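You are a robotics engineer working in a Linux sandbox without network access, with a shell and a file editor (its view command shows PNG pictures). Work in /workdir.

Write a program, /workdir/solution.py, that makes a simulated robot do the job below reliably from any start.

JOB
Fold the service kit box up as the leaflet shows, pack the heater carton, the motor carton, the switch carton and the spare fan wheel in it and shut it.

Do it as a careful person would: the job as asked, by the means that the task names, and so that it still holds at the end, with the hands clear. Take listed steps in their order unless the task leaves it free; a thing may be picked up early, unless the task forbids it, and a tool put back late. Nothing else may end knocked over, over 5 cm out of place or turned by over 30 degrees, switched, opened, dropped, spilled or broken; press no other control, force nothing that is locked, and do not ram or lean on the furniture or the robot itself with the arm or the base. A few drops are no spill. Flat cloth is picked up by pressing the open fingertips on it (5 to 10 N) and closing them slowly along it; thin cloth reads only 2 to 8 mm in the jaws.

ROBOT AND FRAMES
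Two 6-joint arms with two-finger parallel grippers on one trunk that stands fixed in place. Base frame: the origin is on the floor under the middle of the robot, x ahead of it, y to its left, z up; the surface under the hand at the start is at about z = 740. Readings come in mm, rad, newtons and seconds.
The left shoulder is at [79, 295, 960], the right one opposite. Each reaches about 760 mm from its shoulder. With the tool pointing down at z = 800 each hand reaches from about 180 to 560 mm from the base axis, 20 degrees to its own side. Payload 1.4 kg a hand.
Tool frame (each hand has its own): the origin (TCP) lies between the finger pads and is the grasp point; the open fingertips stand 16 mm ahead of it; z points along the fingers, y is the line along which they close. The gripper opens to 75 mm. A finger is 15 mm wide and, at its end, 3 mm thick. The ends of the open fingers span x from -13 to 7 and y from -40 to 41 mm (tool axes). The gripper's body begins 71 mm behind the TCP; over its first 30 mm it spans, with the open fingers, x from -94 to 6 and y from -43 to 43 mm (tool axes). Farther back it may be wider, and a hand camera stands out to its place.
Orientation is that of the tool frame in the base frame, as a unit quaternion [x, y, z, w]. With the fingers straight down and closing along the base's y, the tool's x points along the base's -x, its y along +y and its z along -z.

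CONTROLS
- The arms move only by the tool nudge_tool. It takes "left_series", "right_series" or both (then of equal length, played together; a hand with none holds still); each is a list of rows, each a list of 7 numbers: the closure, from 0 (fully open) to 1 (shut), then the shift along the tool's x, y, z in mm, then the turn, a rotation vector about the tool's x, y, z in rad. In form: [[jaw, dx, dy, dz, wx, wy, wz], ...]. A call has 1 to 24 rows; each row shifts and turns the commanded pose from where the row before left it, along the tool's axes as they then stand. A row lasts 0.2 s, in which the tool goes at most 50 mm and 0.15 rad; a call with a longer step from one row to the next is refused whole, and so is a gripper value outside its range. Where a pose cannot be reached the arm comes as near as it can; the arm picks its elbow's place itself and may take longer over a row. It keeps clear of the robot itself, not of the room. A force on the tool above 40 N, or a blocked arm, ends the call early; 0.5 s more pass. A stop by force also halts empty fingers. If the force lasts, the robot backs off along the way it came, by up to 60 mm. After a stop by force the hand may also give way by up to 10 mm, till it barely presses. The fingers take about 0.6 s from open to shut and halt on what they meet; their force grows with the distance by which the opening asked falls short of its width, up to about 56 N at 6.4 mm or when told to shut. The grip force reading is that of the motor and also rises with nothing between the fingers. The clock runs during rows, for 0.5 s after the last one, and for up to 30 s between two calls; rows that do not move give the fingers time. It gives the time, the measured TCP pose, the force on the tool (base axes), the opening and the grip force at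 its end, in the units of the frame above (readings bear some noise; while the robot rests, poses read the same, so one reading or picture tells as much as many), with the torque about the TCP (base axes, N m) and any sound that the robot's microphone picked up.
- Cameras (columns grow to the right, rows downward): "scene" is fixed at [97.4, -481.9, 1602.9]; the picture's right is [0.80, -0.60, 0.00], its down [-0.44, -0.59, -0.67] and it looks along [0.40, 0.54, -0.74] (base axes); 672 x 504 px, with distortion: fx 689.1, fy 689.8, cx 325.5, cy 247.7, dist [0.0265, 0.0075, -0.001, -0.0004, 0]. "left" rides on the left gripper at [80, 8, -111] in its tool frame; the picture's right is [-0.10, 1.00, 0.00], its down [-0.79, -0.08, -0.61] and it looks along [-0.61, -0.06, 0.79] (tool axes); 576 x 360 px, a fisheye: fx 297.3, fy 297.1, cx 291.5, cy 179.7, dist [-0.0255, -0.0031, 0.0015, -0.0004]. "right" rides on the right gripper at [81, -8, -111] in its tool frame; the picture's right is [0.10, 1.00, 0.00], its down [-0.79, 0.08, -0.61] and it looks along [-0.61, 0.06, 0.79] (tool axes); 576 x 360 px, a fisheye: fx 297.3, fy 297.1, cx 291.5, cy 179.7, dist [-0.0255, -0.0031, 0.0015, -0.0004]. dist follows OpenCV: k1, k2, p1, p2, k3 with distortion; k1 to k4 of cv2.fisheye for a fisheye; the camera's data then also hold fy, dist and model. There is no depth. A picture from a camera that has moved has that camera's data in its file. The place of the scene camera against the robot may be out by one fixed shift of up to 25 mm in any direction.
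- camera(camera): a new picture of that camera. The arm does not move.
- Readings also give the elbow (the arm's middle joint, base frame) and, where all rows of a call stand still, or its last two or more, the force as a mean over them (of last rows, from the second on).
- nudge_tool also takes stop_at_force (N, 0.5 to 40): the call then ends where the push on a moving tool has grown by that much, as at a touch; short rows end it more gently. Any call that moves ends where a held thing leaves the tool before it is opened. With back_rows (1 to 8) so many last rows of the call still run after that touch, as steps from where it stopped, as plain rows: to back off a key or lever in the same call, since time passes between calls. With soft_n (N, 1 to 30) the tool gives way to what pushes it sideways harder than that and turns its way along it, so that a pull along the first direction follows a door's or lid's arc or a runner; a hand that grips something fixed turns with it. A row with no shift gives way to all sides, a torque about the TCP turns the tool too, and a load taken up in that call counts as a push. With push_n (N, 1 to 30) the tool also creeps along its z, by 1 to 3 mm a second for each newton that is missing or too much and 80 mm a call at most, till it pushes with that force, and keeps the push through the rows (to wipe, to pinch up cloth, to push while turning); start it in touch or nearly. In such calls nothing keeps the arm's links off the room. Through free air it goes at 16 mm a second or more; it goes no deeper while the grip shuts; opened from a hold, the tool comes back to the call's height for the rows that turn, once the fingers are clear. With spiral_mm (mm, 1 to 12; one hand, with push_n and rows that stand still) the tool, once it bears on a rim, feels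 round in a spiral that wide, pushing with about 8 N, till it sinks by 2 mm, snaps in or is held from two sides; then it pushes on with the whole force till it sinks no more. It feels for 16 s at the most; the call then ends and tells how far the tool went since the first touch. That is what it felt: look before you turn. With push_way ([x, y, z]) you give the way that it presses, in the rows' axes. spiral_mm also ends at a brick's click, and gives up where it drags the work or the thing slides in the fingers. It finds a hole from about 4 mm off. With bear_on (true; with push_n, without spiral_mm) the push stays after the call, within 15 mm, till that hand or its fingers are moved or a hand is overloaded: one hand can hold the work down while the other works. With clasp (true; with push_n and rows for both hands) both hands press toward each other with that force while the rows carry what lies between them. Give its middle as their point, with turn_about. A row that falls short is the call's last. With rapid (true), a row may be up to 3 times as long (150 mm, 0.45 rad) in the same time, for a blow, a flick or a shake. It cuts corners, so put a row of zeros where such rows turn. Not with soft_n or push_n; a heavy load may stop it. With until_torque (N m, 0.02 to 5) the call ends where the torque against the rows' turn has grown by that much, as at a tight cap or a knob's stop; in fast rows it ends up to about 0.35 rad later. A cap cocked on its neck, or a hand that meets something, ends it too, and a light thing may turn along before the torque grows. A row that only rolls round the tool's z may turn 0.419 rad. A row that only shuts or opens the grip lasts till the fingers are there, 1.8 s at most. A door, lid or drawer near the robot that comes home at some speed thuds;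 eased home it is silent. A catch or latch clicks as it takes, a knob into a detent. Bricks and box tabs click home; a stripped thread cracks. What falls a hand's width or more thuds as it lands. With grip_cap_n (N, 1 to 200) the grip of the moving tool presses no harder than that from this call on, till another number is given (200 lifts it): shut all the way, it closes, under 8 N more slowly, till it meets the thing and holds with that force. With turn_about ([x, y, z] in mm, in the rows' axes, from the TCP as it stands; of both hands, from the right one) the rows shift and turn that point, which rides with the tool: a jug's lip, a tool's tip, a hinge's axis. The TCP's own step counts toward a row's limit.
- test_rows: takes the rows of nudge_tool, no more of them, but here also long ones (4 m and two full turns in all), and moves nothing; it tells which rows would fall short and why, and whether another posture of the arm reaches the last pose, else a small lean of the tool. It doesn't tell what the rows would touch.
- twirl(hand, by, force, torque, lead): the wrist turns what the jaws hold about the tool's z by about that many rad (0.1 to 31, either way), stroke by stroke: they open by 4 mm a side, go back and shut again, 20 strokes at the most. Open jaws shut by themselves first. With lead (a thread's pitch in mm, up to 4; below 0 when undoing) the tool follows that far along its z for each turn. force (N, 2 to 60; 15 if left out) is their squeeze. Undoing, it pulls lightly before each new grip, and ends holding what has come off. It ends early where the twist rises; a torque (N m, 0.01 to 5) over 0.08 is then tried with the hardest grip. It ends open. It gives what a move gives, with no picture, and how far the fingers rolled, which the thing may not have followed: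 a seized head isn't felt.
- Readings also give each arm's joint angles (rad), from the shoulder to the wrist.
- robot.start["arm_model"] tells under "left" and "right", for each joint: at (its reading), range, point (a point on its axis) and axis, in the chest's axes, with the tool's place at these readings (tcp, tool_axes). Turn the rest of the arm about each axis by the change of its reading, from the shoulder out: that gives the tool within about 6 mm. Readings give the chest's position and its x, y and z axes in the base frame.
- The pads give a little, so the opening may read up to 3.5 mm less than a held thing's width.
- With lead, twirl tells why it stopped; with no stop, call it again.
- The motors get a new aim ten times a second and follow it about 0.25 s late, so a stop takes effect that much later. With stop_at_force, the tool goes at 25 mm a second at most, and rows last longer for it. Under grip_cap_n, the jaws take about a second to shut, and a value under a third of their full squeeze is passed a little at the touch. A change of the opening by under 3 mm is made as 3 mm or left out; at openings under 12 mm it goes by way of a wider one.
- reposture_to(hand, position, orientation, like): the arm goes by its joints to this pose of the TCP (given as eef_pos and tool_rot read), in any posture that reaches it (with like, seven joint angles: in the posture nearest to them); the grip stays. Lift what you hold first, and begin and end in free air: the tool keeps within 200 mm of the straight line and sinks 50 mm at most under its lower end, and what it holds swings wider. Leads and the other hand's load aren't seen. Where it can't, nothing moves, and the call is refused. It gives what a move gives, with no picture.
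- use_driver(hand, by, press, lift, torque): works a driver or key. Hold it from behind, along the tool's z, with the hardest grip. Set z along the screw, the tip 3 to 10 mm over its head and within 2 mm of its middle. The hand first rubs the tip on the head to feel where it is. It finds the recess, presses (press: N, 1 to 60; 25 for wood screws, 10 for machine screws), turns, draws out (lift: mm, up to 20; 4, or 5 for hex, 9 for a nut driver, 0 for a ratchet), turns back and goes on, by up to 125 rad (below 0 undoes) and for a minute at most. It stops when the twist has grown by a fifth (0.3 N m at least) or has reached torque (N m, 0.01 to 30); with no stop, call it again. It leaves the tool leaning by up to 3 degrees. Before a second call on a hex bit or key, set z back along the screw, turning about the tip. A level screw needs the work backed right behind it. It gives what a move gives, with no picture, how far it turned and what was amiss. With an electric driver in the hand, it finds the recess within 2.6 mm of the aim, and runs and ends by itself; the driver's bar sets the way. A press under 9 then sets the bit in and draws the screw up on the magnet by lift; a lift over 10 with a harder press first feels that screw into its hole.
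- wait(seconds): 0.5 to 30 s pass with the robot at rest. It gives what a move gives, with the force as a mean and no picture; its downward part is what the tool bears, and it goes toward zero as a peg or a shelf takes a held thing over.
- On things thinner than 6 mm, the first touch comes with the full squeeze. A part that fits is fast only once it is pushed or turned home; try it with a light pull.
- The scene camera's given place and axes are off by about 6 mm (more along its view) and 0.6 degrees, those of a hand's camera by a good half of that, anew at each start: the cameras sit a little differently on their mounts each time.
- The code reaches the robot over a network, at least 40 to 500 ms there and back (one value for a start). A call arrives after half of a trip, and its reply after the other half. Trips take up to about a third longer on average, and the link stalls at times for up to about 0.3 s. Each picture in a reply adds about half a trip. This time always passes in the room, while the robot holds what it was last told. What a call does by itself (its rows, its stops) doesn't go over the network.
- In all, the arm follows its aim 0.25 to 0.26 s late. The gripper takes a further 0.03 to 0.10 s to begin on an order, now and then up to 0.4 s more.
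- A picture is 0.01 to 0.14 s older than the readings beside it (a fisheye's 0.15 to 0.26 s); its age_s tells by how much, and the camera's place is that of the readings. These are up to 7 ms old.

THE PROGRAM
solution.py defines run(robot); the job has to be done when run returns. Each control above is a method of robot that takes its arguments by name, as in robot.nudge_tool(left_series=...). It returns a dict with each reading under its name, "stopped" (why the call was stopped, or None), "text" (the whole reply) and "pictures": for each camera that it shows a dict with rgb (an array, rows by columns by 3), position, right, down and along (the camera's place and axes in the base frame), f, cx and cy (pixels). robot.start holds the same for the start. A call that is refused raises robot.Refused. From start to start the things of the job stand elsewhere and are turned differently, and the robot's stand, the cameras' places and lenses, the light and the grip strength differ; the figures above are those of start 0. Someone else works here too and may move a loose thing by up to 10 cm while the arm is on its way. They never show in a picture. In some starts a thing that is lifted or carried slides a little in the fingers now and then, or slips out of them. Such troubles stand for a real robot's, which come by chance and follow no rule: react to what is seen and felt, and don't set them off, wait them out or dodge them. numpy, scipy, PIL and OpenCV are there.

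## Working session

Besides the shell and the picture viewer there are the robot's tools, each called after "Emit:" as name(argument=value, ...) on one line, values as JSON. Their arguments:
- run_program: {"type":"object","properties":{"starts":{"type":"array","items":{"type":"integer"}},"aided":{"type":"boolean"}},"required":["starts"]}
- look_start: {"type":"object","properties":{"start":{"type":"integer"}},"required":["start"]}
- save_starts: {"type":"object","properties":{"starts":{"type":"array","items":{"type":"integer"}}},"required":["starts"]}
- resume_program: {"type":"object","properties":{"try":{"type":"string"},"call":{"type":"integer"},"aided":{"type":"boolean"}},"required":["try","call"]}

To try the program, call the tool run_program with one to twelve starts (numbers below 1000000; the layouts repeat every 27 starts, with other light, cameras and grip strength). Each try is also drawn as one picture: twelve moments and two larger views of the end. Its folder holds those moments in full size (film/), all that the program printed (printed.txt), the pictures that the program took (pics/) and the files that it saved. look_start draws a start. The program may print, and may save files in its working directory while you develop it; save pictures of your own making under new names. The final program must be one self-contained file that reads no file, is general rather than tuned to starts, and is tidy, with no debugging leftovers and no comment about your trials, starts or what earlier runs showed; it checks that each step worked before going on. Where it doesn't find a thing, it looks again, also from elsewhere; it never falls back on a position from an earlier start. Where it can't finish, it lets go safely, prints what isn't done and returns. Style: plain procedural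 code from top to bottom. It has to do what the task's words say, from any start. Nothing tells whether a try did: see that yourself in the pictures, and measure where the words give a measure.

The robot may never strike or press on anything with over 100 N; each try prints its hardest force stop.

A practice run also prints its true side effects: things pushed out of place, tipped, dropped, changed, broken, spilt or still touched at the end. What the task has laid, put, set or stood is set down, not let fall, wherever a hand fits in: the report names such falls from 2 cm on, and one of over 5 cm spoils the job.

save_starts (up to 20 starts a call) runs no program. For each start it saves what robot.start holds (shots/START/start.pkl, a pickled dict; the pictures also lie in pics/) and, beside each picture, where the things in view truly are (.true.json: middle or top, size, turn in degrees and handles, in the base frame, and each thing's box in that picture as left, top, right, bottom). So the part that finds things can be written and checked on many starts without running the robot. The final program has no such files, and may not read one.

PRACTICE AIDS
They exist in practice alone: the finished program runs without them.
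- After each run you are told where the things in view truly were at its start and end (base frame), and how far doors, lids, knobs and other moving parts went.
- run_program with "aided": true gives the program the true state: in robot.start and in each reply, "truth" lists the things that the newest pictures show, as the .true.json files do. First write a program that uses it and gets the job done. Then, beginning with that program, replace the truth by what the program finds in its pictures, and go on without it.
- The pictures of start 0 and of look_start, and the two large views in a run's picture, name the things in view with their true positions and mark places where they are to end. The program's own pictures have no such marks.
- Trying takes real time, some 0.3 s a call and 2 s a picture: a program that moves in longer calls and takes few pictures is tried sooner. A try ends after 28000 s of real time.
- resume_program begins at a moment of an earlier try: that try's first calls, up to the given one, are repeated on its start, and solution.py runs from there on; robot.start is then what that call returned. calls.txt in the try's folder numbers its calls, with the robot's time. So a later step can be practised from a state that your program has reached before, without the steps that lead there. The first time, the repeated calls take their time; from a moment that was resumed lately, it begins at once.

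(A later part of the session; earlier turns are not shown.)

```bash
cd /workdir; cat dev/geo.py; sed -n 1,190p dev/ops.py
```

```text
from scipy.spatial.distance import cdist
def poses(ang):
    T={'floor':(np.eye(3),np.zeros(3))}
    for n,(par,pt,ax,_) in PANELS.items():
        if par:
            R=rot([*ax,0],ang.get(n,0)); c=np.array([*pt,1.5]); T[n]=(T[par][0]@R,T[par][1]+T[par][0]@(c-R@c))
    if S.tipped:
        R,t=T['back']; T={n:(R.T@a,R.T@(b-t)) for n,(a,b) in T.items()}
    return T
def hand_shape():
    P=[]
    for s in (1,-1):
        for z,t,x0 in [(16,3,-7),(8,4.5,-13),(0,6,-18),(-10,7.5,-25),(-20,12,-31),(-30,16,-38),(-40,20,-46),(-50,24,-56),(-64,24,-70)]:
            for x in np.linspace(x0,5,max(2,int((5-x0)/14)+1)): P+=[(x,0,z,s),(x,s*t*(1 if x>-10 else .7),z,s)]
    P+=[(x,y,z,0) for x in np.linspace(-94,6,6) for y in np.linspace(-46,46,6) for z in (-71,-101)]
    P+=[(-44+36*np.cos(a),36*np.sin(a),z,0) for z in (-120,-145,-170,-195) for a in np.arange(0,6.28,.63)]
    P+=[(x,0,-125,0) for x in (10,30,50)]+[(88+20*i,26*j,-121+20*k,0) for i in(-1,0,1) for j in(-1,0,1) for k in(-1,0,1)]
    return np.array(P,float)
HAND=hand_shape()
def hand_points(t):
    p,R,w=t[:3]; return p+(HAND[:,:3]+np.outer(HAND[:,3],[0,w/2,0]))@R.T
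def arm_points(h,t):
    J=ik(h,*t[:2])[2]; ring=np.r_[np.eye(3),-np.eye(3)]*38
    return np.vstack([hand_points(t)]+[a+(b-a)*k+ring for a,b,n in ((J[1],J[2],8),(J[2],J[3],3)) for k in np.linspace(0,1,n)])
def polydist(q,poly):
    a=np.array(poly,float); b=np.roll(a,-1,0); d=b-a
    t=np.clip(((q[:,None]-a)*d).sum(2)/(d*d).sum(1),0,1); e=np.linalg.norm(q[:,None]-a-t[...,None]*d,axis=2).min(1)
    cr=((a[:,1]>q[:,None,1])!=(b[:,1]>q[:,None,1]))&(q[:,None,0]<a[:,0]+(q[:,None,1]-a[:,1])*d[:,0]/np.where(d[:,1]==0,1,d[:,1]))
    return np.where(cr.sum(1)%2==1,0,e)
def card_gap(P,ang,skip=()):
    o,B=S.box; P=(P-o)@B; gap=99
    for n,(Rn,tn) in poses(ang).items():
        q=(P-tn)@Rn; q=q[abs(q[:,2])<30]
        if n not in skip and len(q): gap=min(gap,np.hypot(polydist(q[:,:2],PANELS[n][3]),q[:,2]-1.5).min()-1.5)
    return gap
def reach(h,t):
    m=9
    for p,R in [t[:2]]+([command(h,t)] if t[3] is not None else []):
        q,res,J=ik(h,p,R); P=hand_points((p,R,40)); m=min(m,np.min(q-LO),np.min(HI-q),res/100,(min(J[2][0],J[3][0])-165)/200,np.min(P[:,0]+25*(HAND[:,0]>55)-np.interp(P[:,2],[850,930],[178,150]))/150)
    m=min(m,(120-np.linalg.norm(p-t[0]))/100,(.36-Ro.from_matrix(R@t[1].T).magnitude())*3)
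    return min(m,(hand_points(t)[HAND[:,2]<-45,2].min()-TABLE)/100)
def ranked(options,least=0.):
    """options: (hand, ways, penalty, data); best first, as (score, hand, ways, data)"""
    out=[(min(.3,min(reach(h,t) for t in ways)),pen,h,ways,d) for h,ways,pen,d in options]
    return sorted([(m-pen,h,ways,d) for m,pen,h,ways,d in out if m>least],key=lambda o:-o[0])
BALLS=np.array([(0,0,0,-200,30),(0,0,0,-144,30),(0,0,0,-80,26),(1,0,0,-67,49),(1,-75,-8,-16,26),(1,-85,-13,19,13),(1,-85,19,-15,15),(1,-81,13,14,17),(1,-50,0,-2,32),(2,-2,0,4,36),(2,0,0,60,22),
 (3,-95,-52,-63,12),(3,-95,54,-66,12),(3,-50,-50,-65,9),(3,-50,57,-55,11),(3,-7,-64,-65,7),(3,-3,65,-65,7),(3,-50,0,-38,12),(3,-8,0,-10,12),(3,4,0,8,15),(3,93,0,-127,10),(3,87,0,-104,7),(3,35,0,-117,9)],float)
def balls(h,p,R):
    q,_,J=ik(h,p,R); a=np.array([np.sin(q[0]),np.cos(q[0]),0]); u,d=unit(J[2]-J[1]),unit(J[3]-J[2]); x=np.cross(a,d)
    O=np.array([J[2],J[3],J[3],p]); A=np.array([np.c_[np.cross(a,u),a,u],np.c_[x,a,d],np.c_[x,np.cross(R[:,2],x),R[:,2]],R]); k=BALLS[:,0].astype(int)
    return np.c_[O[k]+np.einsum('kij,kj->ki',A[k],BALLS[:,1:4]),BALLS[:,4]]
def swept(h,ways):
    return np.vstack([balls(h,*command(h,way(*t[:2]))) for t in ways]+[balls(h,*command(h,t)) for t in ways if t[3] is not None])
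def apart(A,B): return (cdist(A[:,:3],B[:,:3])-A[:,3,None]-B[:,3]).min()
def pair(work,holds):
    """the best working option with the best holding option that keeps clear of it"""
    both=[]; pts=[swept(k[1],k[2][:1]) for k in holds[:400]]
    for w in work[:30]:
        A=swept(w[1],w[2])
        for k,P in zip(holds,pts):
            if k[1]!=w[1]:
                gap=min(70,apart(A,P)); both.append((min(w[0],k[0],(gap-15)/100)+.2*(w[0]+k[0]+gap/300),w,k,gap))
    both.sort(key=lambda b:-b[0])
    best=next((b for b in both[:10] if passable((b[2][1],b[2][2][::-1]),b[1][1:3])),both[0])
    log('   pair',round(best[0],2),round(best[1][0],2),best[1][1],round(best[2][0],2),best[2][3],np.round(best[3]))
    return best[1:3]
import itertools
TRUE={'sideR':'right side','sideL':'left side','flap':'lid flap','wingR':'right lid wing','wingL':'left lid wing','fearR':'right front ear','fearL':'left front ear','bearR':'right back ear','bearL':'left back ear','front':'front wall','top':'wall top','inner':'inner wall','back':'back wall','lid':'lid'}
def tang(n): return S.truth[TRUE[n]]['now']
def btip(p,R,w=None,F=None): return inbox(np.asarray(p,float)-16*R[:,2],R,w,F)
def scoop_pose(name,at,R0,a,tilt,w,P=0,dz=0,wc=None,share=0):
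    c,ax,out,L=hinge(name); A=np.array([*at,3.+dz+6*abs(R0[2,0])])-out*a; T=rot(ax,tilt); R=T@R0
    return inbox(A+T@out*w/2-16*R[:,2],R,w if wc is None else wc,P*unit(-UP+.45*R[:,2]*(tilt>10)),A+T@out*w*share)
def push_pose(name,at,R0,phi,lam,s,Fr=0,Ft=0,off=(0,0),w=30):
    """the outer finger's tip `s` past the panel's edge"""
    c,ax,out,L=hinge(name); T=rot(ax,phi); Q=rot(ax,-lam); R=Q@R0
    p=np.array([*at,1.5])+T@(out*L-UP*1.5)-s*rot(ax,max(phi,90-lam))@out+out*off[0]+UP*off[1]
    return inbox(p-Q@out*w/2-16*R[:,2],R,w,-T@out*Fr+T@UP*Ft,p)
def upright(name,lean,flip):
    c,ax,out,L=hinge(name); return rot(out,lean)@frame(-UP,flip*ax)
def truebox():
    b=S.truth.get('service kit box')
    if b and not S.tipped: S.box=(np.array([b['centre'][0]+2,b['centre'][1]+.8,TABLE]),rot(UP,b['yaw']))
    for n,y in (('back wall',69),('lid',118)):
        if S.tipped and n in S.truth:
            t=S.truth[n]; B=rot(UP,np.degrees(np.arctan2(t['axis'][1],t['axis'][0]))); S.box=(np.array([t['pivot'][0]+2,t['pivot'][1]+.8,TABLE])-B@[0,y,0],B)
    S.ang.update({n:tang(n) for n in TRUE if TRUE[n] in S.truth})
def go_home(h):
    if np.linalg.norm(S.want[h][0]-home(h)[0])>15: swing('home',**{h:home(h)})
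def other(h): return HANDS[h=='left']
def press_pose(h,at,shape,P=0,dz=0,F=0):
    o,B=S.box; p=o+B@at; R=pointing(h,p,*shape); return tip(p+UP*(dz+4*np.hypot(*R[:2,2])),R,0,P*unit(-UP+.2*R[:,2])+F if P else None)
def holds(h,spots,P=20,skip=('floor',)):
    """spots: (place, penalty)"""
    opts=ranked([(h,[press_pose(h,np.array(at),(l,s,r),P),press_pose(h,np.array(at),(l,s,r),dz=70)],pen+(l+abs(s))/900,(np.array(at),(l,s,r),P)) for at,pen in spots for l in (10,25,40) for s in (-40,-20,0,20,40) for r in (0,-55,55,-105,105)])
    return [o for o in opts if card_gap(hand_points(o[2][0]),S.ang,skip)>8]
def hold(h,at,shape,P=20):
    swing('over',**{h:press_pose(h,at,shape,dz=75)}); move('near',**{h:press_pose(h,at,shape,dz=12)})
    move('hold',step=5,**{h:[press_pose(h,at,shape),press_pose(h,at,shape,P)]})
def retract(h,dz=70,w=None):
    p,R=S.want[h][:2]; move('up',step=15,**{h:[way(p,R,w),way(p+UP*dz,R)]})
def scoops(name,spots,hands=HANDS):
    L=hinge(name)[3]; opts=[]
    for h,at,l,f,top in itertools.product(hands,spots,range(-30,31,6),(1,-1),(48,42,36)):
        ways=[scoop_pose(name,at,upright(name,l,f),*x) for x in ((10,-3,L+17,0,60),(0,-3,L,20),(0,top,L,16))]
        opts.append((h,ways,abs(l)/400+(48-top)/120,(at,l,f,top)))
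    return [o for o in ranked(opts)[:60] if min(card_gap(hand_points(t)[HAND[:,2]<-25],S.ang,(name,)) for t in o[2])>6]
def tilt_now(h,name):
    c,ax,out,L=hinge(name); y=S.box[1].T@now(h)[1][:,1]; y*=np.sign(y@out); return np.degrees(np.arctan2(y[2],y@out))
def ratchet(h,name,at,lean,flip,top,goal=55,high=0):
    c,ax,out,L=hinge(name); R0=upright(name,lean,flip); P=lambda *x,**k:scoop_pose(name,at,R0,*x,**k); S.show=(h,)
    swing('over',**{h:P(10,0,L+17,0,70+high)})
    if high: move('down',step=10,**{h:[P(40,0,L+17,0,high+20),P(18,0,L+17,0,high/2),P(10,0,L+17,0,12)]})
    for k in range(8):
        f=S.ang.get(name,0); w=L*np.cos(np.radians(f+3))+3*np.sin(np.radians(f)); t=top
        if f>goal: break
        log('  stroke',round(f),round(t))
        move('down',step=5,**{h:[P(8,-3,w+17,0,8),P(8,-3,w+17),P(8,-3,w+17,20,share=.35)]})
        if f<10:
            wc=L-6; move('close',step=2,grip_cap_n=200,**{h:[P(8-k*2,-3,L+8-k*2,20,wc=L+9-k*3,share=.35) for k in range(5)]})
        else:
            wc=0; move('close',step=4,grip_cap_n=15,**{h:[P(2,-3,w+2,19,wc=0,share=.2)]*6}); w=opening(h)
        move('tilt',step=4,turn=.045,**{h:[P(0,6,w,20,wc=wc),P(0,t*.55,w,19,wc=wc),P(0,t,w,16,wc=wc)]}); pic(h); status(''); w=opening(h)
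        e=min(L+17,w+45)
        move('ease',step=8,turn=.07,**{h:[P(0,t-20,w,8,wc=wc),P(0,t-20,w,2,wc=w+4),P(5,t-22,e,0,6),P(8,0,e,0,14)]}); pic(h); truebox(); status('')
    retract(h,65)
def fork_pose(name,at,R0,phi,r,t,w,F=0,psi=0,wc=None,centred=False,dz=0):
    """the outer finger's tip on the panel's outer face at radius r"""
    c,ax,out,L=hinge(name); Q=rot(ax,phi); T=rot(ax,t); R=T@R0
    b=np.array([*at,1.5])+Q@(out*r-UP*1.5*(not centred))+T@UP*6*abs(R0[2,0])+UP*dz
    return inbox(b-T@out*w/2*(not centred)-16*R[:,2],R,w if wc is None else wc,rot(ax,-psi)@-UP*F,b)
def landing(name,far):
    L=hinge(name)[3]; r=L-14; f=np.radians(far); d=np.array([L+12+r*np.cos(f)+1.5*np.sin(f),r*np.sin(f)-1.5*np.cos(f)-1.5])
    return r,np.degrees(np.arctan2(d[1],d[0])),np.hypot(*d)
def forks(name,spots,far,hands=HANDS):
    opts=[]; r,t,w=landing(name,far)
    for h,at,l,f in itertools.product(hands,spots,range(-30,31,6),(1,-1)):
        P=lambda *x,**k:fork_pose(name,at,upright(name,l,f),*x,**k)
        opts.append((h,[P(75,r,-8,40,centred=True,dz=40),P(75,r,-8,40,3,centred=True),P(130,r,40,3,13,18),P(far,r,t,w,20,5)],abs(l)/300,(at,l,f)))
    return [o for o in ranked(opts)[:60] if min(card_gap(hand_points(t)[HAND[:,2]<-25],S.ang,(name,)) for t in o[2])>6]
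def overfold(h,name,at,lean,flip,far):
    R0=upright(name,lean,flip); P=lambda *x,**k:fork_pose(name,at,R0,*x,**k); S.show=(h,); L=hinge(name)[3]
    f=S.ang[name]; r,t,w=landing(name,far); t0=max(f-90,-8)
    swing('over',**{h:P(f,r+4,t0,40,centred=True,dz=45)})
    move('down',step=12,**{h:P(f,r+4,t0,40,centred=True,dz=-7)})
    move('pinch',step=4,grip_cap_n=200,**{h:[P(f,r,t0,20,centred=True),P(f,r,t0,8,centred=True),P(90+t0,r,t0,0,centred=True),P(90+t0,r,t0,0,4,centred=True)]})
    move('tilt',step=5,turn=.06,**{h:[P(90+x,r,x,3,p,psi,wc=0) for x,p,psi in ((10,6,0),(22,9,5),(33,12,12),(40,13,18))]}); pic(h); status('')
    move('lay',step=4,turn=.05,**{h:[P(130+(far-130)*k,r,40+(t-40)*k,3+(w-3)*k,13+7*k,18-13*k) for k in (.25,.5,.75,1,1)]}); pic(h); status('')
    Q=lambda *x:scoop_pose(name,at,R0,L+12,*x)
    move('ease',step=6,turn=.07,**{h:[Q(t,w+8,20),Q(t,w+20,18),Q(12,62,14),Q(5,75,10),Q(5,75,0),Q(0,75,0,L+25)]}); pic(h); truebox(); status('')
def finger_points():
    Z=np.arange(16,-50,-2.); zs=[-50,-40,-30,-20,-10,0,8,16]
    T=np.interp(Z,zs,[24,20,16,11.5,7.5,5.6,4.2,2.8]); X=np.interp(Z,zs,[-54,-45,-38,-31,-25,-19,-13,-5])
    return np.array([(x,s*t*k,z-16) for z,t,x0 in zip(Z,T,X) for x,k in ((5,1),(x0/2,1),(x0,.7)) for s in (1,-1)])
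FINGER=finger_points()
def torque(name,deg):
    poly=np.array(PANELS[name][3]); ax=np.array(PANELS[name][2]); length=np.ptp(poly@ax)
    return .0023*length*np.radians(min(deg,.35*deg+10.4))
def push_way(name,ang,q,R,Fn=0,gap=0,Fx=0,shape=FINGER):
    """shut fingertips against the outer face of a panel at the blank's point q"""
    Rn,tn=poses(ang)[name]; P=np.array([*q,0.])+shape@R.T@Rn
    on=polydist(P[:,:2],PANELS[name][3])<.5; P=P[on]; i=P[:,2].argmax(); off=P[i,2]
    at=tn+Rn@(P[i]-UP*off); c=tn+Rn@np.array([*q,-off-gap])
    return inbox(c-16*R[:,2],R,0,Rn[:,2]*Fn+Fx,at)
def lifted(t,dz): return way(t[0]+UP*dz,t[1],t[2])
def ear_ways(name,R,far):
    s=1 if name[-1]=='R' else -1; side='side'+name[-1]; q=(s*106.5,(65.5+42)*(1 if name[0]=='b' else -1)); f=S.ang.get(name,0); sg=S.ang[side]
    A=lambda th:{**S.ang,name:th,side:sg+np.interp(th,[0,30,90,150],[0,6,0,-6])}
    first=push_way(name,{**S.ang},q,R,gap=10)
    arc=[push_way(name,A(th),q,R,torque(name,th)/.042) for th in np.linspace(f,far,int((far-f)/15)+2)]
    back=[push_way(name,A(th),q,R,0,g) for th,g in ((far-25,0),(far-50,2),(80,8))]
    return [lifted(first,75),first],arc,back+[lifted(back[-1],70)]
SHAPES=[(l,s,r) for l in (0,12,24) for s in (-15,0,15) for r in (0,-50,50,-100,100)]
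def shaped(h,q,shape): o,B=S.box; return B.T@pointing(h,o+B@q,*shape)
def ear_options(name,h,far):
    c=np.array([86.5*(1 if name[-1]=='R' else -1),65.5*(1 if name[0]=='b' else -1),0]); opts=[]
    for shape in SHAPES:
        R=shaped(h,c,shape); a,b,d=ear_ways(name,R,far)
        opts.append((h,[a[0],b[0],b[len(b)//2],b[-1]],(shape[0]+abs(shape[1]))/200+.15*(1-R[:,0]@[-np.sign(c[0])*.2,-np.sign(c[1]),0]),R))
    return ranked(opts)
def settle(h,t,tol=2.5,n=3):
    shift=np.zeros(3)
    for i in range(n):
        e=t[0]-now(h)[0]
        if np.linalg.norm(e)<tol: break
        shift+=e; move('settle',step=5,**{h:way(t[0]+shift,*t[1:])})
def trace(tag,h,ways,per=1,gain=.8,pics=(),**kw):
    shift=np.zeros(3)
    for i in range(0,len(ways),per):
        part=ways[i:i+per]; move(tag,**{h:[way(t[0]+shift,*t[1:]) for t in part]},**kw)
        e=part[-1][0]-now(h)[0]; shift=shift+gain*e; shift*=min(1,30/np.linalg.norm(shift))
        log('        | err',np.round(-S.box[1].T@e).astype(int).tolist(),'shift',np.round(S.box[1].T@shift).astype(int).tolist())
        if pics: pic(h); status('')
    return shift
def fold_ear(h,name,R,far):
    a,b,d=ear_ways(name,R,far); S.show=HANDS
    swing('over',**{h:a[0]}); move('down',step=15,**{h:a[1]}); S.show=(h,)
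    k=len(b)*6//10; move('arc',step=8,**{h:b[:k]}); pic(h); status('')
    move("arc",step=8,**{h:b[k:]}); pic(h); status('')
    move('back',step=15,**{h:d}); pic(h); truebox(); status('')

def fold_ways(name,at,R,far):
    c,ax,out,L=hinge(name); r=L-18; q=(np.array([*at,0])+out*r)[:2]; f=S.ang[name]; A=lambda th:{**S.ang,name:th}
    first=push_way(name,A(f),q,R,gap=12)
    arc=[push_way(name,A(th),q,R,torque(name,th)/np.interp(th,[90,115],[L,r])*850*min(1,(th-f)/(th-.65*(th-16)))) for th in np.linspace(f,far,int((far-f)/12)+2)]
    rest=.65*(far-16); back=[push_way(name,A(far+(rest-far)*k),q,R,torque(name,far)/r*1000*max(0,.8-k),g) for k,g in ((.33,0),(.66,2),(1,10))]
    return [lifted(first,70),first],arc,back+[lifted(back[-1],60)]
def fold_options(name,spots,far,hands=HANDS):
    opts=[]; out=hinge(name)[2]
    for h,at,shape in itertools.product(hands,spots,SHAPES):
        R=shaped(h,np.array([*at,0]),shape); a,b,d=fold_ways(name,at,R,far)
        opts.append((h,[a[0],b[0],b[len(b)//2],b[-1]],(shape[0]+abs(shape[1]))/200+.1*(1+R[:,0]@out),(at,R)))
    return ranked(opts)
def fold(h,name,at,R,far):
    a,b,d=fold_ways(name,at,R,far); S.show=HANDS
    swing('over',**{h:a[0]}); move('down',step=15,**{h:a[1]}); S.show=(h,)
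    trace('arc',h,b+b[-1:],per=2 if len(b)%2 else 2,step=8,pics=True)
    move('back',step=12,**{h:d}); pic(h); truebox(); status('')
def roll_ways(R0,x):
    ax=-EX; out=-EY; ways=[]; f=S.ang['inner']+S.ang['top']
    for t1,t2,t3,rho,tilt,w in ((0,0,f,34,45,0),(15,7,f+16,29,45,0),(35,10,50,24,45,0),(55,11,52,22,45,0),(73,11,54,22,45,14),(84,12,60,24,38,46),(86,12,74,31,26,-5),(87,12,86,37,14,-3)):
        ang={**S.ang,'front':t1,'top':t2,'inner':t3}; T=rot(ax,-tilt); R=T@R0
        shape=FINGER*[1,1,1] if w>=0 else np.c_[FINGER[:,0],np.where(FINGER[:,1]*(R0[:,1]@out)>0,0,FINGER[:,1]),FINGER[:,2]]
        t=push_way('inner',ang,(x,-125-rho),R,min(torque('front',t1)/(rho+7+49*np.cos(np.radians(t2+t3)))*1000 if t2+t3<80 else 99,torque('inner',t3)*.45/rho*1000),shape=shape); o,B=S.box
        a=B.T@(t[0]-o)+16*R[:,2]; F=B.T@t[3]
        if w<0: w=(a[1]+70.5-w)/np.cos(np.radians(tilt)); F[1]=max(F[1],0)+2
        ways.append(inbox(a+T@out*w/2-16*R[:,2],R,w,F,a))
    first=way(ways[0][0]+S.box[1]@[0,-18,0],*ways[0][1:3])
    return [lifted(first,60),first],ways
def roll_options(hands=HANDS,xs=(0,)):
    opts=[]
    for h,l,f,x in itertools.product(hands,range(-24,25,8),(1,-1),xs):
        R0=upright('inner',l,f); a,b=roll_ways(R0,x); opts.append((h,[a[1],b[3],b[6],b[-1]],abs(l)/200+abs(x)/1000,(R0,x)))
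    return ranked(opts)
def roll(h,R0,x):
    a,b=roll_ways(R0,x); S.show=HANDS
    swing('over',**{h:a[0]}); move('down',step=8,**{h:a[1]}); S.show=(h,)
    trace('roll',h,b,step=6,turn=.08,grip_cap_n=200,pics=True,gain=.7)
def straddle(R0,x,t2,beta,rho,F,gap=1,tilt=0,wc=None):
    b=np.radians(beta); T=rot(-EX,-tilt); R=T@R0
    a=np.array([x,-69+7*np.sin(np.radians(t2))+rho*np.cos(b)+1.5*np.sin(b),50.5+7*np.cos(np.radians(t2))-rho*np.sin(b)+1.5*np.cos(b)])
    w=(a[1]+70.5+gap)/np.cos(np.radians(tilt))
    return inbox(a-T@EY*w/2-16*R[:,2],R,w if wc is None else wc,-UP*F,a)
def nudge_side(h,name):
    s=1 if name[-1]=='R' else -1; opts=[]; q=(s*(86.5+32),-35)
    for shape in SHAPES:
        R=shaped(h,np.array([*q,0]),shape); P=lambda th,*x:push_way(name,{**S.ang,name:th},q,R,*x)
        first=P(S.ang[name],0,12); opts.append((h,[lifted(first,70),first,P(92,3),P(78,0,12),lifted(P(78,0,12),70)],(shape[0]+abs(shape[1]))/200,0))
    return ranked(opts)
def nudge(h,w):
    swing('over',**{h:w[0]}); move('nudge',step=10,**{h:w[1:3]+w[2:3]}); pic(h); status(''); move('back',step=15,**{h:w[3:]}); pic(h); truebox(); status('')
def heel(x,sx,lam,z,w,F=0):
    R=rot(EY,-sx*lam+1e-9)@frame(-UP,EX*sx); a=np.array([x,-65.,z]); c=a+R@[-90,0,-87]
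    return inbox(a-16*R[:,2],R,w,-UP*F,c)
def carry(h,o1,yaw1):
    o,B=S.box; p,R=now(h); d=(yaw1-np.degrees(np.arctan2(B[1,0],B[0,0]))+180)%360-180; o1=np.array([*o1,TABLE])
```

```bash
cd /workdir; sed -n 191,403p dev/ops.py
```

```text
    at=lambda k,dz:way(o+(o1-o)*k+rot(UP,d*k+1e-9)@(p-o)+UP*dz,rot(UP,d*k+1e-9)@R,0)
    move('carry',step=12,**{h:[at(k,2) for k in np.linspace(0,1,5)]+[at(1,0)]*2})
def lid_holds():
    return sorted(sum([holds(h,[((x,y,3),0.02*(y<118)) for x in (-55,0,55) for y in ((135,165,200) if S.tipped else (30,95,135,200))],skip=('floor','lid','back')) for h in HANDS],[]),key=lambda o:-o[0])

def box_pose(): o,B=S.box; return np.array([o[0],o[1],np.degrees(np.arctan2(B[1,0],B[0,0]))%360])
def placed(pose): return np.array([pose[0],pose[1],TABLE]),rot(UP,pose[2]+1e-9)
def tip_way(pose,x,R0,a,w,P=0,back=0):
    o,B=placed(pose); c=np.array([x,69,1.5]); T=rot(-EX,a+1e-9); R=B@T@R0
    return way(o+B@(c+T@[0,-134.5,24])-(16+back)*R[:,2],R,w,-UP*P,o+B@c)
def tip_options(h,stations):
    opts=[]
    for x,l,f in itertools.product((-55,0,55),range(-40,41,8),(1,-1)):
        R0=upright('inner',l,f); ways=[tip_way(stations[0][0],x,R0,stations[0][1],30,0,60)]+[tip_way(p,x,R0,a,9,8) for p,a in stations]
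        if card_gap(hand_points(tip_way(stations[0][0],x,R0,stations[0][1],30)),S.ang,('front','top','inner','fearR','fearL'))>8: opts.append((h,ways,abs(l)/1000,(x,R0)))
    return ranked(opts,-.1)
def tip_tray(h,stations):
    o=tip_options(h,stations)[0]; x,R0=o[3]; log('tip',round(o[0],2),x); P=lambda st,*a:tip_way(st[0],x,R0,st[1],*a); S.show=(h,); first=stations[0]; last=stations[-1]
    swing('over',**{h:P(first,36,0,60)}); move('down',step=12,**{h:P(first,36)}); move('grip',**{h:[P(first,0)]*3})
    for (p0,a0),(p1,a1) in zip(stations,stations[1:]):
        move('tip',step=12,turn=.09,**{h:[P((p0+(p1-p0)*k,a0+(a1-a0)*k),0,8*min(1,(a0+(a1-a0)*k)/30)) for k in np.linspace(0,1,5)[1:]]}); pic(h); status('')
    move('free',step=12,**{h:[P(last,0),P(last,20),P(last,36)]}); move('out',step=12,**{h:P(last,36,0,60)}); pic(h); status('')
def iron_ways(name,at,side,roll,far=178,most=32):
    c,ax,out,L=hinge(name); f=S.ang[name]
    def P(th,k=0,gap=0,E=0):
        R=rot(ax,np.interp(th,[70,110,150],[-5,most/3,most] if abs(roll)<50 else [10,most*.6,most])+1e-9)@rot(out,side+1e-9)@rot(UP,roll+1e-9)@frame(-UP,out)
        r=np.interp(th,[70,150,178],[15,17,23]); N=torque(name,th)*1000/np.interp(th,[140,165],[L,r])*min(1,(th-f)/(th-.6*(th-14)))
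        return push_way(name,{**S.ang,'back':E,'lid':0,name:th},(np.array([*at,0])+out*r)[:2],R,N*k,gap)
    E=S.ang['back']; first=P(f,0,12,E); last=P(95,0,14,8)
    return [lifted(first,65),first,P(f,0,0,E*.7),P(f,0,0,E*.35),P(f)],[P(th,1) for th in np.linspace(f,far,9)],[P(155,.5),P(135,.3,1),P(115,.1,4),last,lifted(last,60)]
def iron_options(name,spots,hands=HANDS):
    opts=[]
    for h,at,side,(roll,most) in itertools.product(hands,spots,(-20,-10,0,10,20),[(r,m) for r in (-30,0,30) for m in (32,24)]+[(r,m) for r in (-105,-90,90,105) for m in (50,44)]):
        a,b,d=iron_ways(name,at,side,roll,most=most); opts.append((h,[a[0],b[0],b[5],b[-1]],abs(side)/200+(abs(roll)/300+(32-most)/150 if abs(roll)<50 else .03+(50-most)/150),(at,side,roll,178,most)))
    return [o for o in ranked(opts)[:40] if min(card_gap(hand_points(t),S.ang,(name,'lid')) for t in o[2])>5 and min(hand_points(t)[HAND[:,2]<-45,2].min() for t in o[2])>TABLE+8]
def iron(h,name,*shape):
    a,b,d=iron_ways(name,*shape); S.show=HANDS
    swing('over',**{h:a[0]}); move('down',step=12,**{h:a[1:]}); S.show=(h,); pic(h); status('')
    for part in (b[:3],b[3:5],b[5:7],b[7:]+b[-1:]): move('iron',step=8,turn=.08,**{h:part}); pic(h); status('')
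    move('back',step=12,**{h:d}); pic(h); truebox(); status('')
def tray_grip(h,x,R0,a):
    P=lambda *k:tip_way(box_pose(),x,R0,a,*k); S.show=(h,)
    swing('over',**{h:P(36,0,60)}); move('down',step=12,**{h:P(36)}); move('grip',grip_cap_n=22,**{h:[P(0)]*6})
def tray_move(h,x,R0,start,end,P=0):
    (p0,a0),(p1,a1)=start,end; S.show=(h,)
    move('tip',step=12,turn=.09,**{h:[tip_way(p0+(p1-p0)*k,x,R0,a0+(a1-a0)*k,0,3) for k in np.linspace(0,1,5)[1:]]+[tip_way(p1,x,R0,a1,0,P)]*2}); S.box=placed(p1); S.ang['back']=a1
def tray_free(h,x,R0,a):
    P=lambda *k:tip_way(box_pose(),x,R0,a,*k)
    move('free',step=12,**{h:[P(0),P(20),P(36)]}); move('out',step=12,**{h:P(36,0,60)})
def twist_way(name,at,R0,th,w,P=0,r=22,back=0):
    c,ax,out,L=hinge(name); c=np.array([*at,1.5]); T=rot(ax,th-90+1e-9); R=T@R0
    return inbox(c+T@UP*r-(16+back)*R[:,2],R,w,-UP*P,c)
def twist_options(name,spots,hands=HANDS):
    opts=[]
    for h,at,l,f,far in itertools.product(hands,spots,range(-24,25,8),(1,-1),(155,148,140)):
        P=lambda *a,**k:twist_way(name,at,upright(name,l,f),*a,**k)
        opts.append((h,[P(80,40,back=60),P(80,40),P(120,3,4),P(far,3,4)],abs(l)/200+(155-far)/60,(at,upright(name,l,f),far)))
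    return [o for o in ranked(opts)[:60] if min(card_gap(hand_points(t),S.ang,(name,'lid','back','flap')) for t in o[2])>-1]
def twist(h,name,at,R0,far):
    P=lambda *a,**k:twist_way(name,at,R0,*a,**k); S.show=(h,); f=S.ang[name]
    swing('over',**{h:P(f+8,40,back=60)}); move('down',step=12,**{h:P(f+8,40)}); move('grip',grip_cap_n=25,**{h:[P(f+8,0)]*5})
    move('twist',step=12,turn=.09,**{h:[P(105,0,4),P(130,0,5),P(far,0,6),P(far,0,6)]}); pic(h); status('')
    move('back',step=12,turn=.1,**{h:[P(130,0,4),P(90,0,2),P(90,34),P(90,34)]}); move('out',step=12,**{h:P(90,34,back=60)}); pic(h); truebox(); status('')
def lid_way(be,ga,s,lean,side,roll,N=0,gap=0,x=0):
    R=rot(EX,-lean+1e-9)@rot(EY,side+1e-9)@rot(UP,roll+1e-9)@frame(-UP,EX)
    return push_way('lid',{**S.ang,'back':be,'lid':ga},(x,118+s),R,N,gap)
def lid_ways(*shape):
    E,ga=S.ang['back'],S.ang['lid']; P=lambda *a,**k:lid_way(*a[:4],*shape,*a[4:],**k); t=P(E,ga,121,52,0,0); t=way(t[0]+UP*max(0,TABLE+6-(t[0]+16*t[1][:,2])[2]),*t[1:3]); first=way(t[0]+S.box[1]@[0,22,2],*t[1:3])
    return [lifted(first,70),first,t],[P(E+8,ga,114,52,1),P(28,5,108,48,1),P(48,10,102,38,1),P(65,18,98,28,1),P(76,20,70,24,2),P(88,25,48,22,3)],[P(90,35,44,18,3.5),P(90,45,44,15,4),P(90,55,46,12,4.5),P(90,65,52,8,4.5),P(90,73,62,4,4.5),P(90,82,75,0,4.5),P(90,90,90,0,8)]
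def lid_options(h):
    opts=[]
    for side,roll in itertools.product((-20,-10,0,10,20),(0,180)):
        a,b,c=lid_ways(side,roll); opts.append((h,[a[0],a[1],b[1],b[-1],c[2],c[-1]],abs(side)/200,(side,roll)))
    return ranked(opts)
def stop_options(h):
    opts=[]
    for lean,side,roll in itertools.product((25,35),(-20,0,20),(0,180,90)):
        R=rot(EX,lean)@rot(EY,side+1e-9)@rot(UP,roll+1e-9)@frame(-UP,EX); P=lambda y,z,F=0:btip([0,-76-y,2+z],R,0,-UP*F)
        opts.append((h,[P(12,80),P(12,10),P(0,0,8)],abs(side)/200+(35-lean)/300,0))
    return ranked(opts)
def lid_load(b,g,s,bmax,shape,lean,extra=0,gap=0):
    tl=.377*np.radians(g-.62*max(0,g-15)+4); tb=.39*np.radians(b-.62*max(0,bmax-15)+(4 if b>=bmax else -3))
    N=tl/s*1000; T=(tb*1000-N*(s+49*np.cos(np.radians(g))))/(49*max(.3,np.sin(np.radians(g)))); T=np.clip(T,-.5*N,.5*N)
    R=rot(EX,-lean+1e-9)@rot(EY,shape[0]+1e-9)@rot(UP,shape[1]+1e-9)@frame(-UP,EX)
    return push_way('lid',{**S.ang,'back':b,'lid':g},(0,118+s),R,N+extra,gap,rot(EX,b+g)@EY*T)
def rim_options(h,P=15):
    opts=[]
    for lean,side,roll in itertools.product((28,36),(-20,0,20),(0,180)):
        R=rot(EX,lean)@rot(EY,side+1e-9)@rot(UP,roll+1e-9)@frame(-UP,EX); W=lambda z,F=0:btip([0,-66,54+z],R,0,unit([0,.15,-1])*F)
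        opts.append((h,[W(60),W(8),W(0),W(0,P)],abs(side)/200+(36-lean)/300,0))
    return ranked(opts)
def fork_way(shape,w,back=0,dy=0,dz=0):
    lean,side,flip=shape; R=rot(EX,lean)@rot(EY,side+1e-9)@frame(-UP,EX*flip); c=np.array([0,-64.5+dy,38.+dz])
    return btip(c-back*R[:,2],R,w)
def fork_options(h):
    return ranked([(h,[fork_way(sh,45,70),fork_way(sh,45),fork_way(sh,21)],abs(sh[1])/200,sh) for sh in itertools.product((30,),(-20,-10,0,10,20),(1,-1))])
def homed():
    for h in HANDS: S.want[h]=home(h); S.cmd[h]=command(h,home(h)); S.jaw[h]=0.
SP={'wingL':[(-82,196),(-82,210)],'wingR':[(82,196),(82,210)],'flap':[(0,246),(35,246),(-35,246)]}
def flap_way(at,R0,b,g,th,w,back=0,F=None):
    Rn,tn=poses({'back':b,'lid':g,'flap':th})['flap']; R=Rn@rot(EX,-90)@R0
    return inbox(tn+Rn@[at[0],246+22,1.5]-(16+back)*R[:,2],R,w,F)
def wall_way(pose,name,y,R0,w,back=0,dz=0):
    o,B=placed(pose); c,ax,out,L=hinge(name); T=rot(ax,S.ang[name]-90+1e-9); R=B@R0
    return way(o+B@(c+[0,y,0]+T@UP*(L-20))+UP*dz-(16+back)*R[:,2],R,w)
def shift_box(goal):
    start=box_pose(); goal=np.array(goal,float); goal[2]=start[2]+(goal[2]-start[2]+180)%360-180; opts=[]
    for h,name,y,l,f in itertools.product(HANDS,('sideL','sideR'),(-20,20),(-20,0,20),(1,-1)):
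        R0=upright(name,l,f); opts.append((h,[wall_way(start,name,y,R0,30,60),wall_way(start,name,y,R0,30),wall_way(goal,name,y,R0,30),wall_way(goal,name,y,R0,30,60)],abs(l)/300,(name,y,R0)))
    _,h,W,d=choose(ranked(opts)); S.show=(h,); log('shift',h,d[:2])
    swing('over',**{h:W[0]}); move('down',step=12,**{h:W[1]}); move('grip',grip_cap_n=200,**{h:[way(*W[1][:2],0)]*3})
    move('carry',step=12,turn=.08,**{h:[wall_way(start+(goal-start)*k,*d,0,0,3) for k in np.linspace(0,1,5)]+[way(*W[2][:2],0)]*2})
    move('free',step=12,**{h:[W[2]]*2+[W[3]]}); S.box=placed(goal); return h
def wing_way(name,b,g,th,R,k=0,gap=0,s=90,d=24,more=0):
    sg=1 if name[-1]=='R' else -1; T=poses({'back':b,'lid':g}); Rn,tn=T['lid']; p=tn+Rn@[0,118+s,1.5+d]; u=p-tn-Rn@[0,118,1.5]; v=p-[0,69,1.5]
    tb=390*np.radians(b-32); tl=380*np.radians(g-max(0,.6*g-15)+7)+more
    F=np.r_[0,np.linalg.solve([[-v[2],v[1]],[-u[2],u[1]]],[tb,tl])]*k/2; r=d/np.sin(np.radians(th))
    return push_way(name,{**S.ang,'back':b,'lid':g,name:th},(sg*(82+r),118+s),R,260*np.radians(th-S.ang[name]+(12 if th>S.ang[name] else 0))/r,gap,F)
SHUT=((48,22),(53,30),(61,36),(70,41),(78,45),(83,50),(86,56),(88,62),(89,67))
def clamp_options(h,name):
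    sg=1 if name[-1]=='R' else -1; opts=[]
    for lean,fore,roll in itertools.product((38,46,54),(-15,0,15,30),range(-180,180,30)):
        R=rot(EY,sg*lean)@rot(EX,fore+1e-9)@rot(UP,roll+1e-9)@frame(-UP,EX); b,g=S.ang['back'],S.ang['lid']; first=wing_way(name,b,g,S.ang[name],R,gap=15)
        opts.append((h,[lifted(first,70),first]+[wing_way(name,*x,97,R,1) for x in SHUT[::4]],abs(46-lean)/200+abs(fore)/300+.3*max(0,sg*R[0,0])+.05*abs(R[0,0]),(R,lean,fore,roll)))
    return [o for o in ranked(opts)[:40] if min(card_gap(hand_points(t)[HAND[:,2]<-15],{**S.ang,'back':x[0],'lid':x[1],'wingL':w,'wingR':w}) for t,x,w in zip(o[2][1:],[(b,g),*SHUT[::4]],(S.ang[name],97,97,97)))>5]
def clamp_pair():
    near=S.box[1][1,0]>0; names={'left':'wingR' if near else 'wingL','right':'wingL' if near else 'wingR'}; O={h:clamp_options(h,names[h])[:25] for h in HANDS}
    B={h:[[swept(h,[t]) for t in o[2]] for o in O[h]] for h in HANDS}; out=[]
    for (a,A),(b,Bb) in itertools.product(zip(O['left'],B['left']),zip(O['right'],B['right'])):
        gap=min(apart(x,y) for x,y in zip(A,Bb)); out.append((min(a[0],b[0],(gap-15)/100)+.2*(a[0]+b[0]),a,b,gap))
    return names,max(out,key=lambda o:o[0]) if out else None
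def trace2(tag,ways,shift,gain=.7,**kw):
    move(tag,**{h:[way(t[0]+shift[h],*t[1:]) for t in w] for h,w in ways.items()},**kw)
    for h,w in ways.items():
        shift[h]=shift[h]+gain*(w[-1][0]-now(h)[0]); shift[h]*=min(1,45/np.linalg.norm(shift[h]))
    log('        | ERR',*[np.round(S.box[1].T@(now(h)[0]-w[-1][0])).astype(int).tolist() for h,w in ways.items()])
ITEMS={'heater carton':((100,34,26),(-20,33,0)),'motor carton':((58,32,26),(-38,-20,0)),'switch carton':((48,28,22),(56,12,90)),'spare fan wheel':((42,42,16),(17,-15,0))}
def item_way(pose,G,w,z=TABLE,back=0,dz=0):
    """G: (height of the grasp, tool axes in the item's frame)"""
    R=rot(UP,pose[2]+1e-9)@G[1]; return way(np.array([pose[0],pose[1],z+G[0]+dz])-back*R[:,2],R,w)
def grips(name):
    size=ITEMS[name][0]; out=[]
    for turn in (range(0,360,30) if size[0]==size[1] else (0,180) if size[0]>60 else (0,90,180,270)):
        for pitch in (-45,-30,-15,0,15,30,45):
            R=rot(UP,turn+1e-9)@rot(EY,pitch+1e-9)@frame(-UP,EX); low=min((R@[x,0,16])[2] for x in (-7,5))
            out.append(((max(size[2]*.35-2,4)-low,R),size[0] if turn%180==90 else size[1],abs(pitch)/300+.03*(turn%180==90)))
    return out
def pack_options(name,pose):
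    o,B=S.box; x,y,a=ITEMS[name][1]; c=o+B@[x,y,0]; opts=[]; size=ITEMS[name][0]
    for h,(G,w,pen) in itertools.product(HANDS,grips(name)):
        if reach(h,item_way(pose,G,w))<.02: continue
        for turn in (range(0,360,30) if size[0]==size[1] else (0,180)):
            goal=(c[0],c[1],box_pose()[2]+a+turn); put=item_way(goal,G,w+6,TABLE+3)
            if abs((B.T@put[1])[1,1])>.9: opts.append((h,[item_way(pose,G,min(75,w+30),dz=70),item_way(pose,G,min(75,w+30)),item_way(goal,G,w,dz=80),put],pen,(G,w,goal)))
    return [o for o in ranked(opts)[:60] if card_gap(hand_points(o[2][3]),S.ang,('floor',))>1]
def park_options(name,pose,spots):
    opts=[]
    for h,(G,w,pen) in itertools.product(HANDS,grips(name)):
        if reach(h,item_way(pose,G,w))<.02: continue
        for c,turn in itertools.product(spots,(-40,0,40)):
            goal=(*c,pose[2]+turn); opts.append((h,[item_way(pose,G,min(75,w+30),back=40,dz=35),item_way(pose,G,min(75,w+30)),item_way(goal,G,w,dz=80),item_way(goal,G,w+20)],pen,(G,w,goal)))
    return ranked(opts)
def pack(name,again=1):
    t=S.truth[name]; pose=(t['centre'][0]+2,t['centre'][1]+.8,t['yaw']); opts=pack_options(name,pose); z=TABLE+3*bool(opts)
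    sc,h,W,(G,w,goal)=(opts or park_options(name,pose,[(480,260)]))[0]; S.show=(h,); log(name,h,round(sc,2),w)
    swing('over',**{h:W[0]}); trace('down',h,[lifted(W[1],25),W[1]],step=10); move('grip',grip_cap_n=12,**{h:[way(*S.want[h][:2],0)]*6})
    move('lift',step=15,**{h:item_way(pose,G,0,dz=60,back=30)}); swing('carry',**{h:item_way((400,280*SIDE[h],goal[2]),G,0,dz=150)}); swing('carry',**{h:item_way(goal,G,0,dz=110)})
    trace('put',h,[item_way(goal,G,0,z,dz=d) for d in (60,15,0)],step=8); move('free',**{h:[way(*S.want[h][:2],w+6)]*3}); move('up',step=15,**{h:lifted(W[3],90)}); go_home(h); pic('scene'); truebox(); status('')
    t=S.truth.get(name); log('   ->',t and (np.round(S.box[1].T@(t['centre']-S.box[0]+[2,.8,0])),t['yaw']))
    if not opts and again: pack(name,0)
def corner_way(name,b,g,th,at,a,d,fore=0,flip=1,N=0,F=0,gap=0,out_gap=0):
    """one fingertip on the lid, `a` inside the crease of `name`; the other finger's pad on that panel, `d` below the lid"""
    T=poses({'back':b,'lid':g,name:th}); c,ax,out,L=hinge(name); c=np.array([*at,0.]); (Rl,tl),(Rn,tn)=T['lid'],T[name]
    A=tn+Rn@(c+out*d/np.sin(np.radians(th))-UP*out_gap); B=tl+Rl@(c-out*a-UP*(gap+1.5)); y=unit(A-B); z=unit(-UP-y*(y@-UP)); z=rot(y,fore+1e-9)@z
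    if (z@Rl[:,2])<.1 and name=='flap': z=-z
    R=frame(z,np.cross(y,z)*flip); return inbox((A+B)/2-14*z,R,np.linalg.norm(A-B),Rn[:,2]*N+F,A)
def pin_force(b,g,s,d,more=0):
    Rn,tn=poses({'back':b,'lid':g})['lid']; p=tn+Rn@[0,118+s,1.5+d]; u=p-tn-Rn@[0,118,1.5]; v=p-[0,69,1.5]
    return np.r_[0,np.linalg.solve([[-v[2],v[1]],[-u[2],u[1]]],[390*np.radians(b-32),380*np.radians(g-max(0,.6*g-15)+7)+more])]
def wing_corner(name,b,g,th,shape,k=0,gap=0,out_gap=0,s=92,d=22):
    N=260*np.radians(th-S.ang[name]+(14 if th>S.ang[name] else 0))/d*np.sin(np.radians(th))
    return corner_way(name,b,g,th,(82 if name[-1]=='R' else -82,118+s),shape[2],d,*shape[:2],N,pin_force(b,g,s,d)*k/2,gap,out_gap)
def corner_options(h,name):
    opts=[]; b,g=S.ang['back'],S.ang['lid']; f=S.ang[name]
    for shape in itertools.product((-20,-10,0,10,20),(1,-1),(22,30)):
        first=wing_corner(name,b,g,f,shape,0,10,10)
        opts.append((h,[lifted(first,70),first]+[wing_corner(name,*x,97,shape,1) for x in SHUT[2::3]],abs(shape[0])/300,shape))
    return ranked(opts,-1)
def back_way(b,g,lean,shape,bmax=80,k=1,gap=0,s=50,stop=0,more=0):
    """the front finger's tip on the lid, the other behind the back wall"""
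    Q=rot(EX,-lean+1e-9); R=Q@rot(EY,shape[0]+1e-9)@frame(-UP,EX*shape[1]); d=Q@EY; o,B=S.box
    N=(380*np.radians(g-.6*max(0,g-25)+7)+more)/s*k; one=np.c_[FINGER[:,0],np.where(FINGER[:,1]*(R[:,1]@d)<0,FINGER[:,1],0),FINGER[:,2]]
    t=push_way('lid',{**S.ang,'back':b,'lid':g},(0,118+s),R,N,gap,shape=one); a=B.T@(t[0]-o)+16*R[:,2]; m=np.array([0,np.sin(np.radians(b)),-np.cos(np.radians(b))])
    w=np.clip((2.5-(a-[0,69,1.5])@m)/(d@m),45,72)
    return inbox(a+d*w/2-16*R[:,2],R,w,B.T@t[3]-EY*stop,(a*N+(a+d*w)*stop)/(N+stop+1e-9))
OVER=((42,16,48),(54,19,44),(66,24,42),(78,31,40),(87,40,40),(89,52,38),(89,61,36),(89,67,34))
def back_options(h):
    return ranked([(h,[lifted(back_way(33,15,50,sh,k=0,gap=30),80),back_way(33,15,50,sh,k=0,gap=30)]+[back_way(*x,sh) for x in OVER[::3]]+[back_way(89,75,32,sh,stop=8)],abs(sh[0])/200,sh) for sh in itertools.product((-20,-10,0,10,20),(1,-1))])
def front_R(shape,lean): return rot(EX,lean)@rot(EY,shape+1e-9)@frame(-UP,EY)
def foot_way(shape,dy=0,dz=0,P=0): return btip([0,-76-dy,4+dz],front_R(shape,38),50,-UP*P)
def tuck_way(shape,g,th,gap=0,k=1,down=0,r=28,share=.8):
    R=front_R(shape,44); f=S.ang['flap']; o,B=S.box; ang={**S.ang,'back':88,'lid':g,'flap':th}; T=poses(ang)
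    t=push_way('flap',ang,(0,246+r),R,0,gap); p=B.T@(t[4]-o); u,v=[p-T['lid'][1]-T['lid'][0]@[0,y,1.5] for y in (246,118)]
    F=np.r_[0,np.linalg.solve([[-u[2],u[1]],[-v[2],v[1]]],[200*np.radians(max(0,th-f+12*(th>f))),230*share])]
    return way(t[0],t[1],50,B@F*k-UP*down,t[4])
def front_options(h):
    return ranked([(h,[foot_way(sh,15,80),foot_way(sh,P=8),tuck_way(sh,67,106),tuck_way(sh,77,100)],abs(sh)/200,sh) for sh in (-20,-10,0,10,20)])
def horn_way(shape,y,N=0,z=56):
    lean,side,flip=shape; R=rot(EX,lean)@rot(EY,side+1e-9)@frame(-UP,EX*flip); P=FINGER@R.T; a=np.array([0,y-2.5,z-P[:,2].min()])
    return inbox(a-16*R[:,2],R,0,EY*N,a+[0,-3,18])
def poke_way(side,y,z,N=0,V=0):
    R=front_R(side,42); P=FINGER@R.T; i=P[:,1].argmax(); a=np.array([0,y,z])
    return inbox(a-P[i]*[0,1,1]-16*R[:,2],R,40,np.array([0,N,-V]),a)
```

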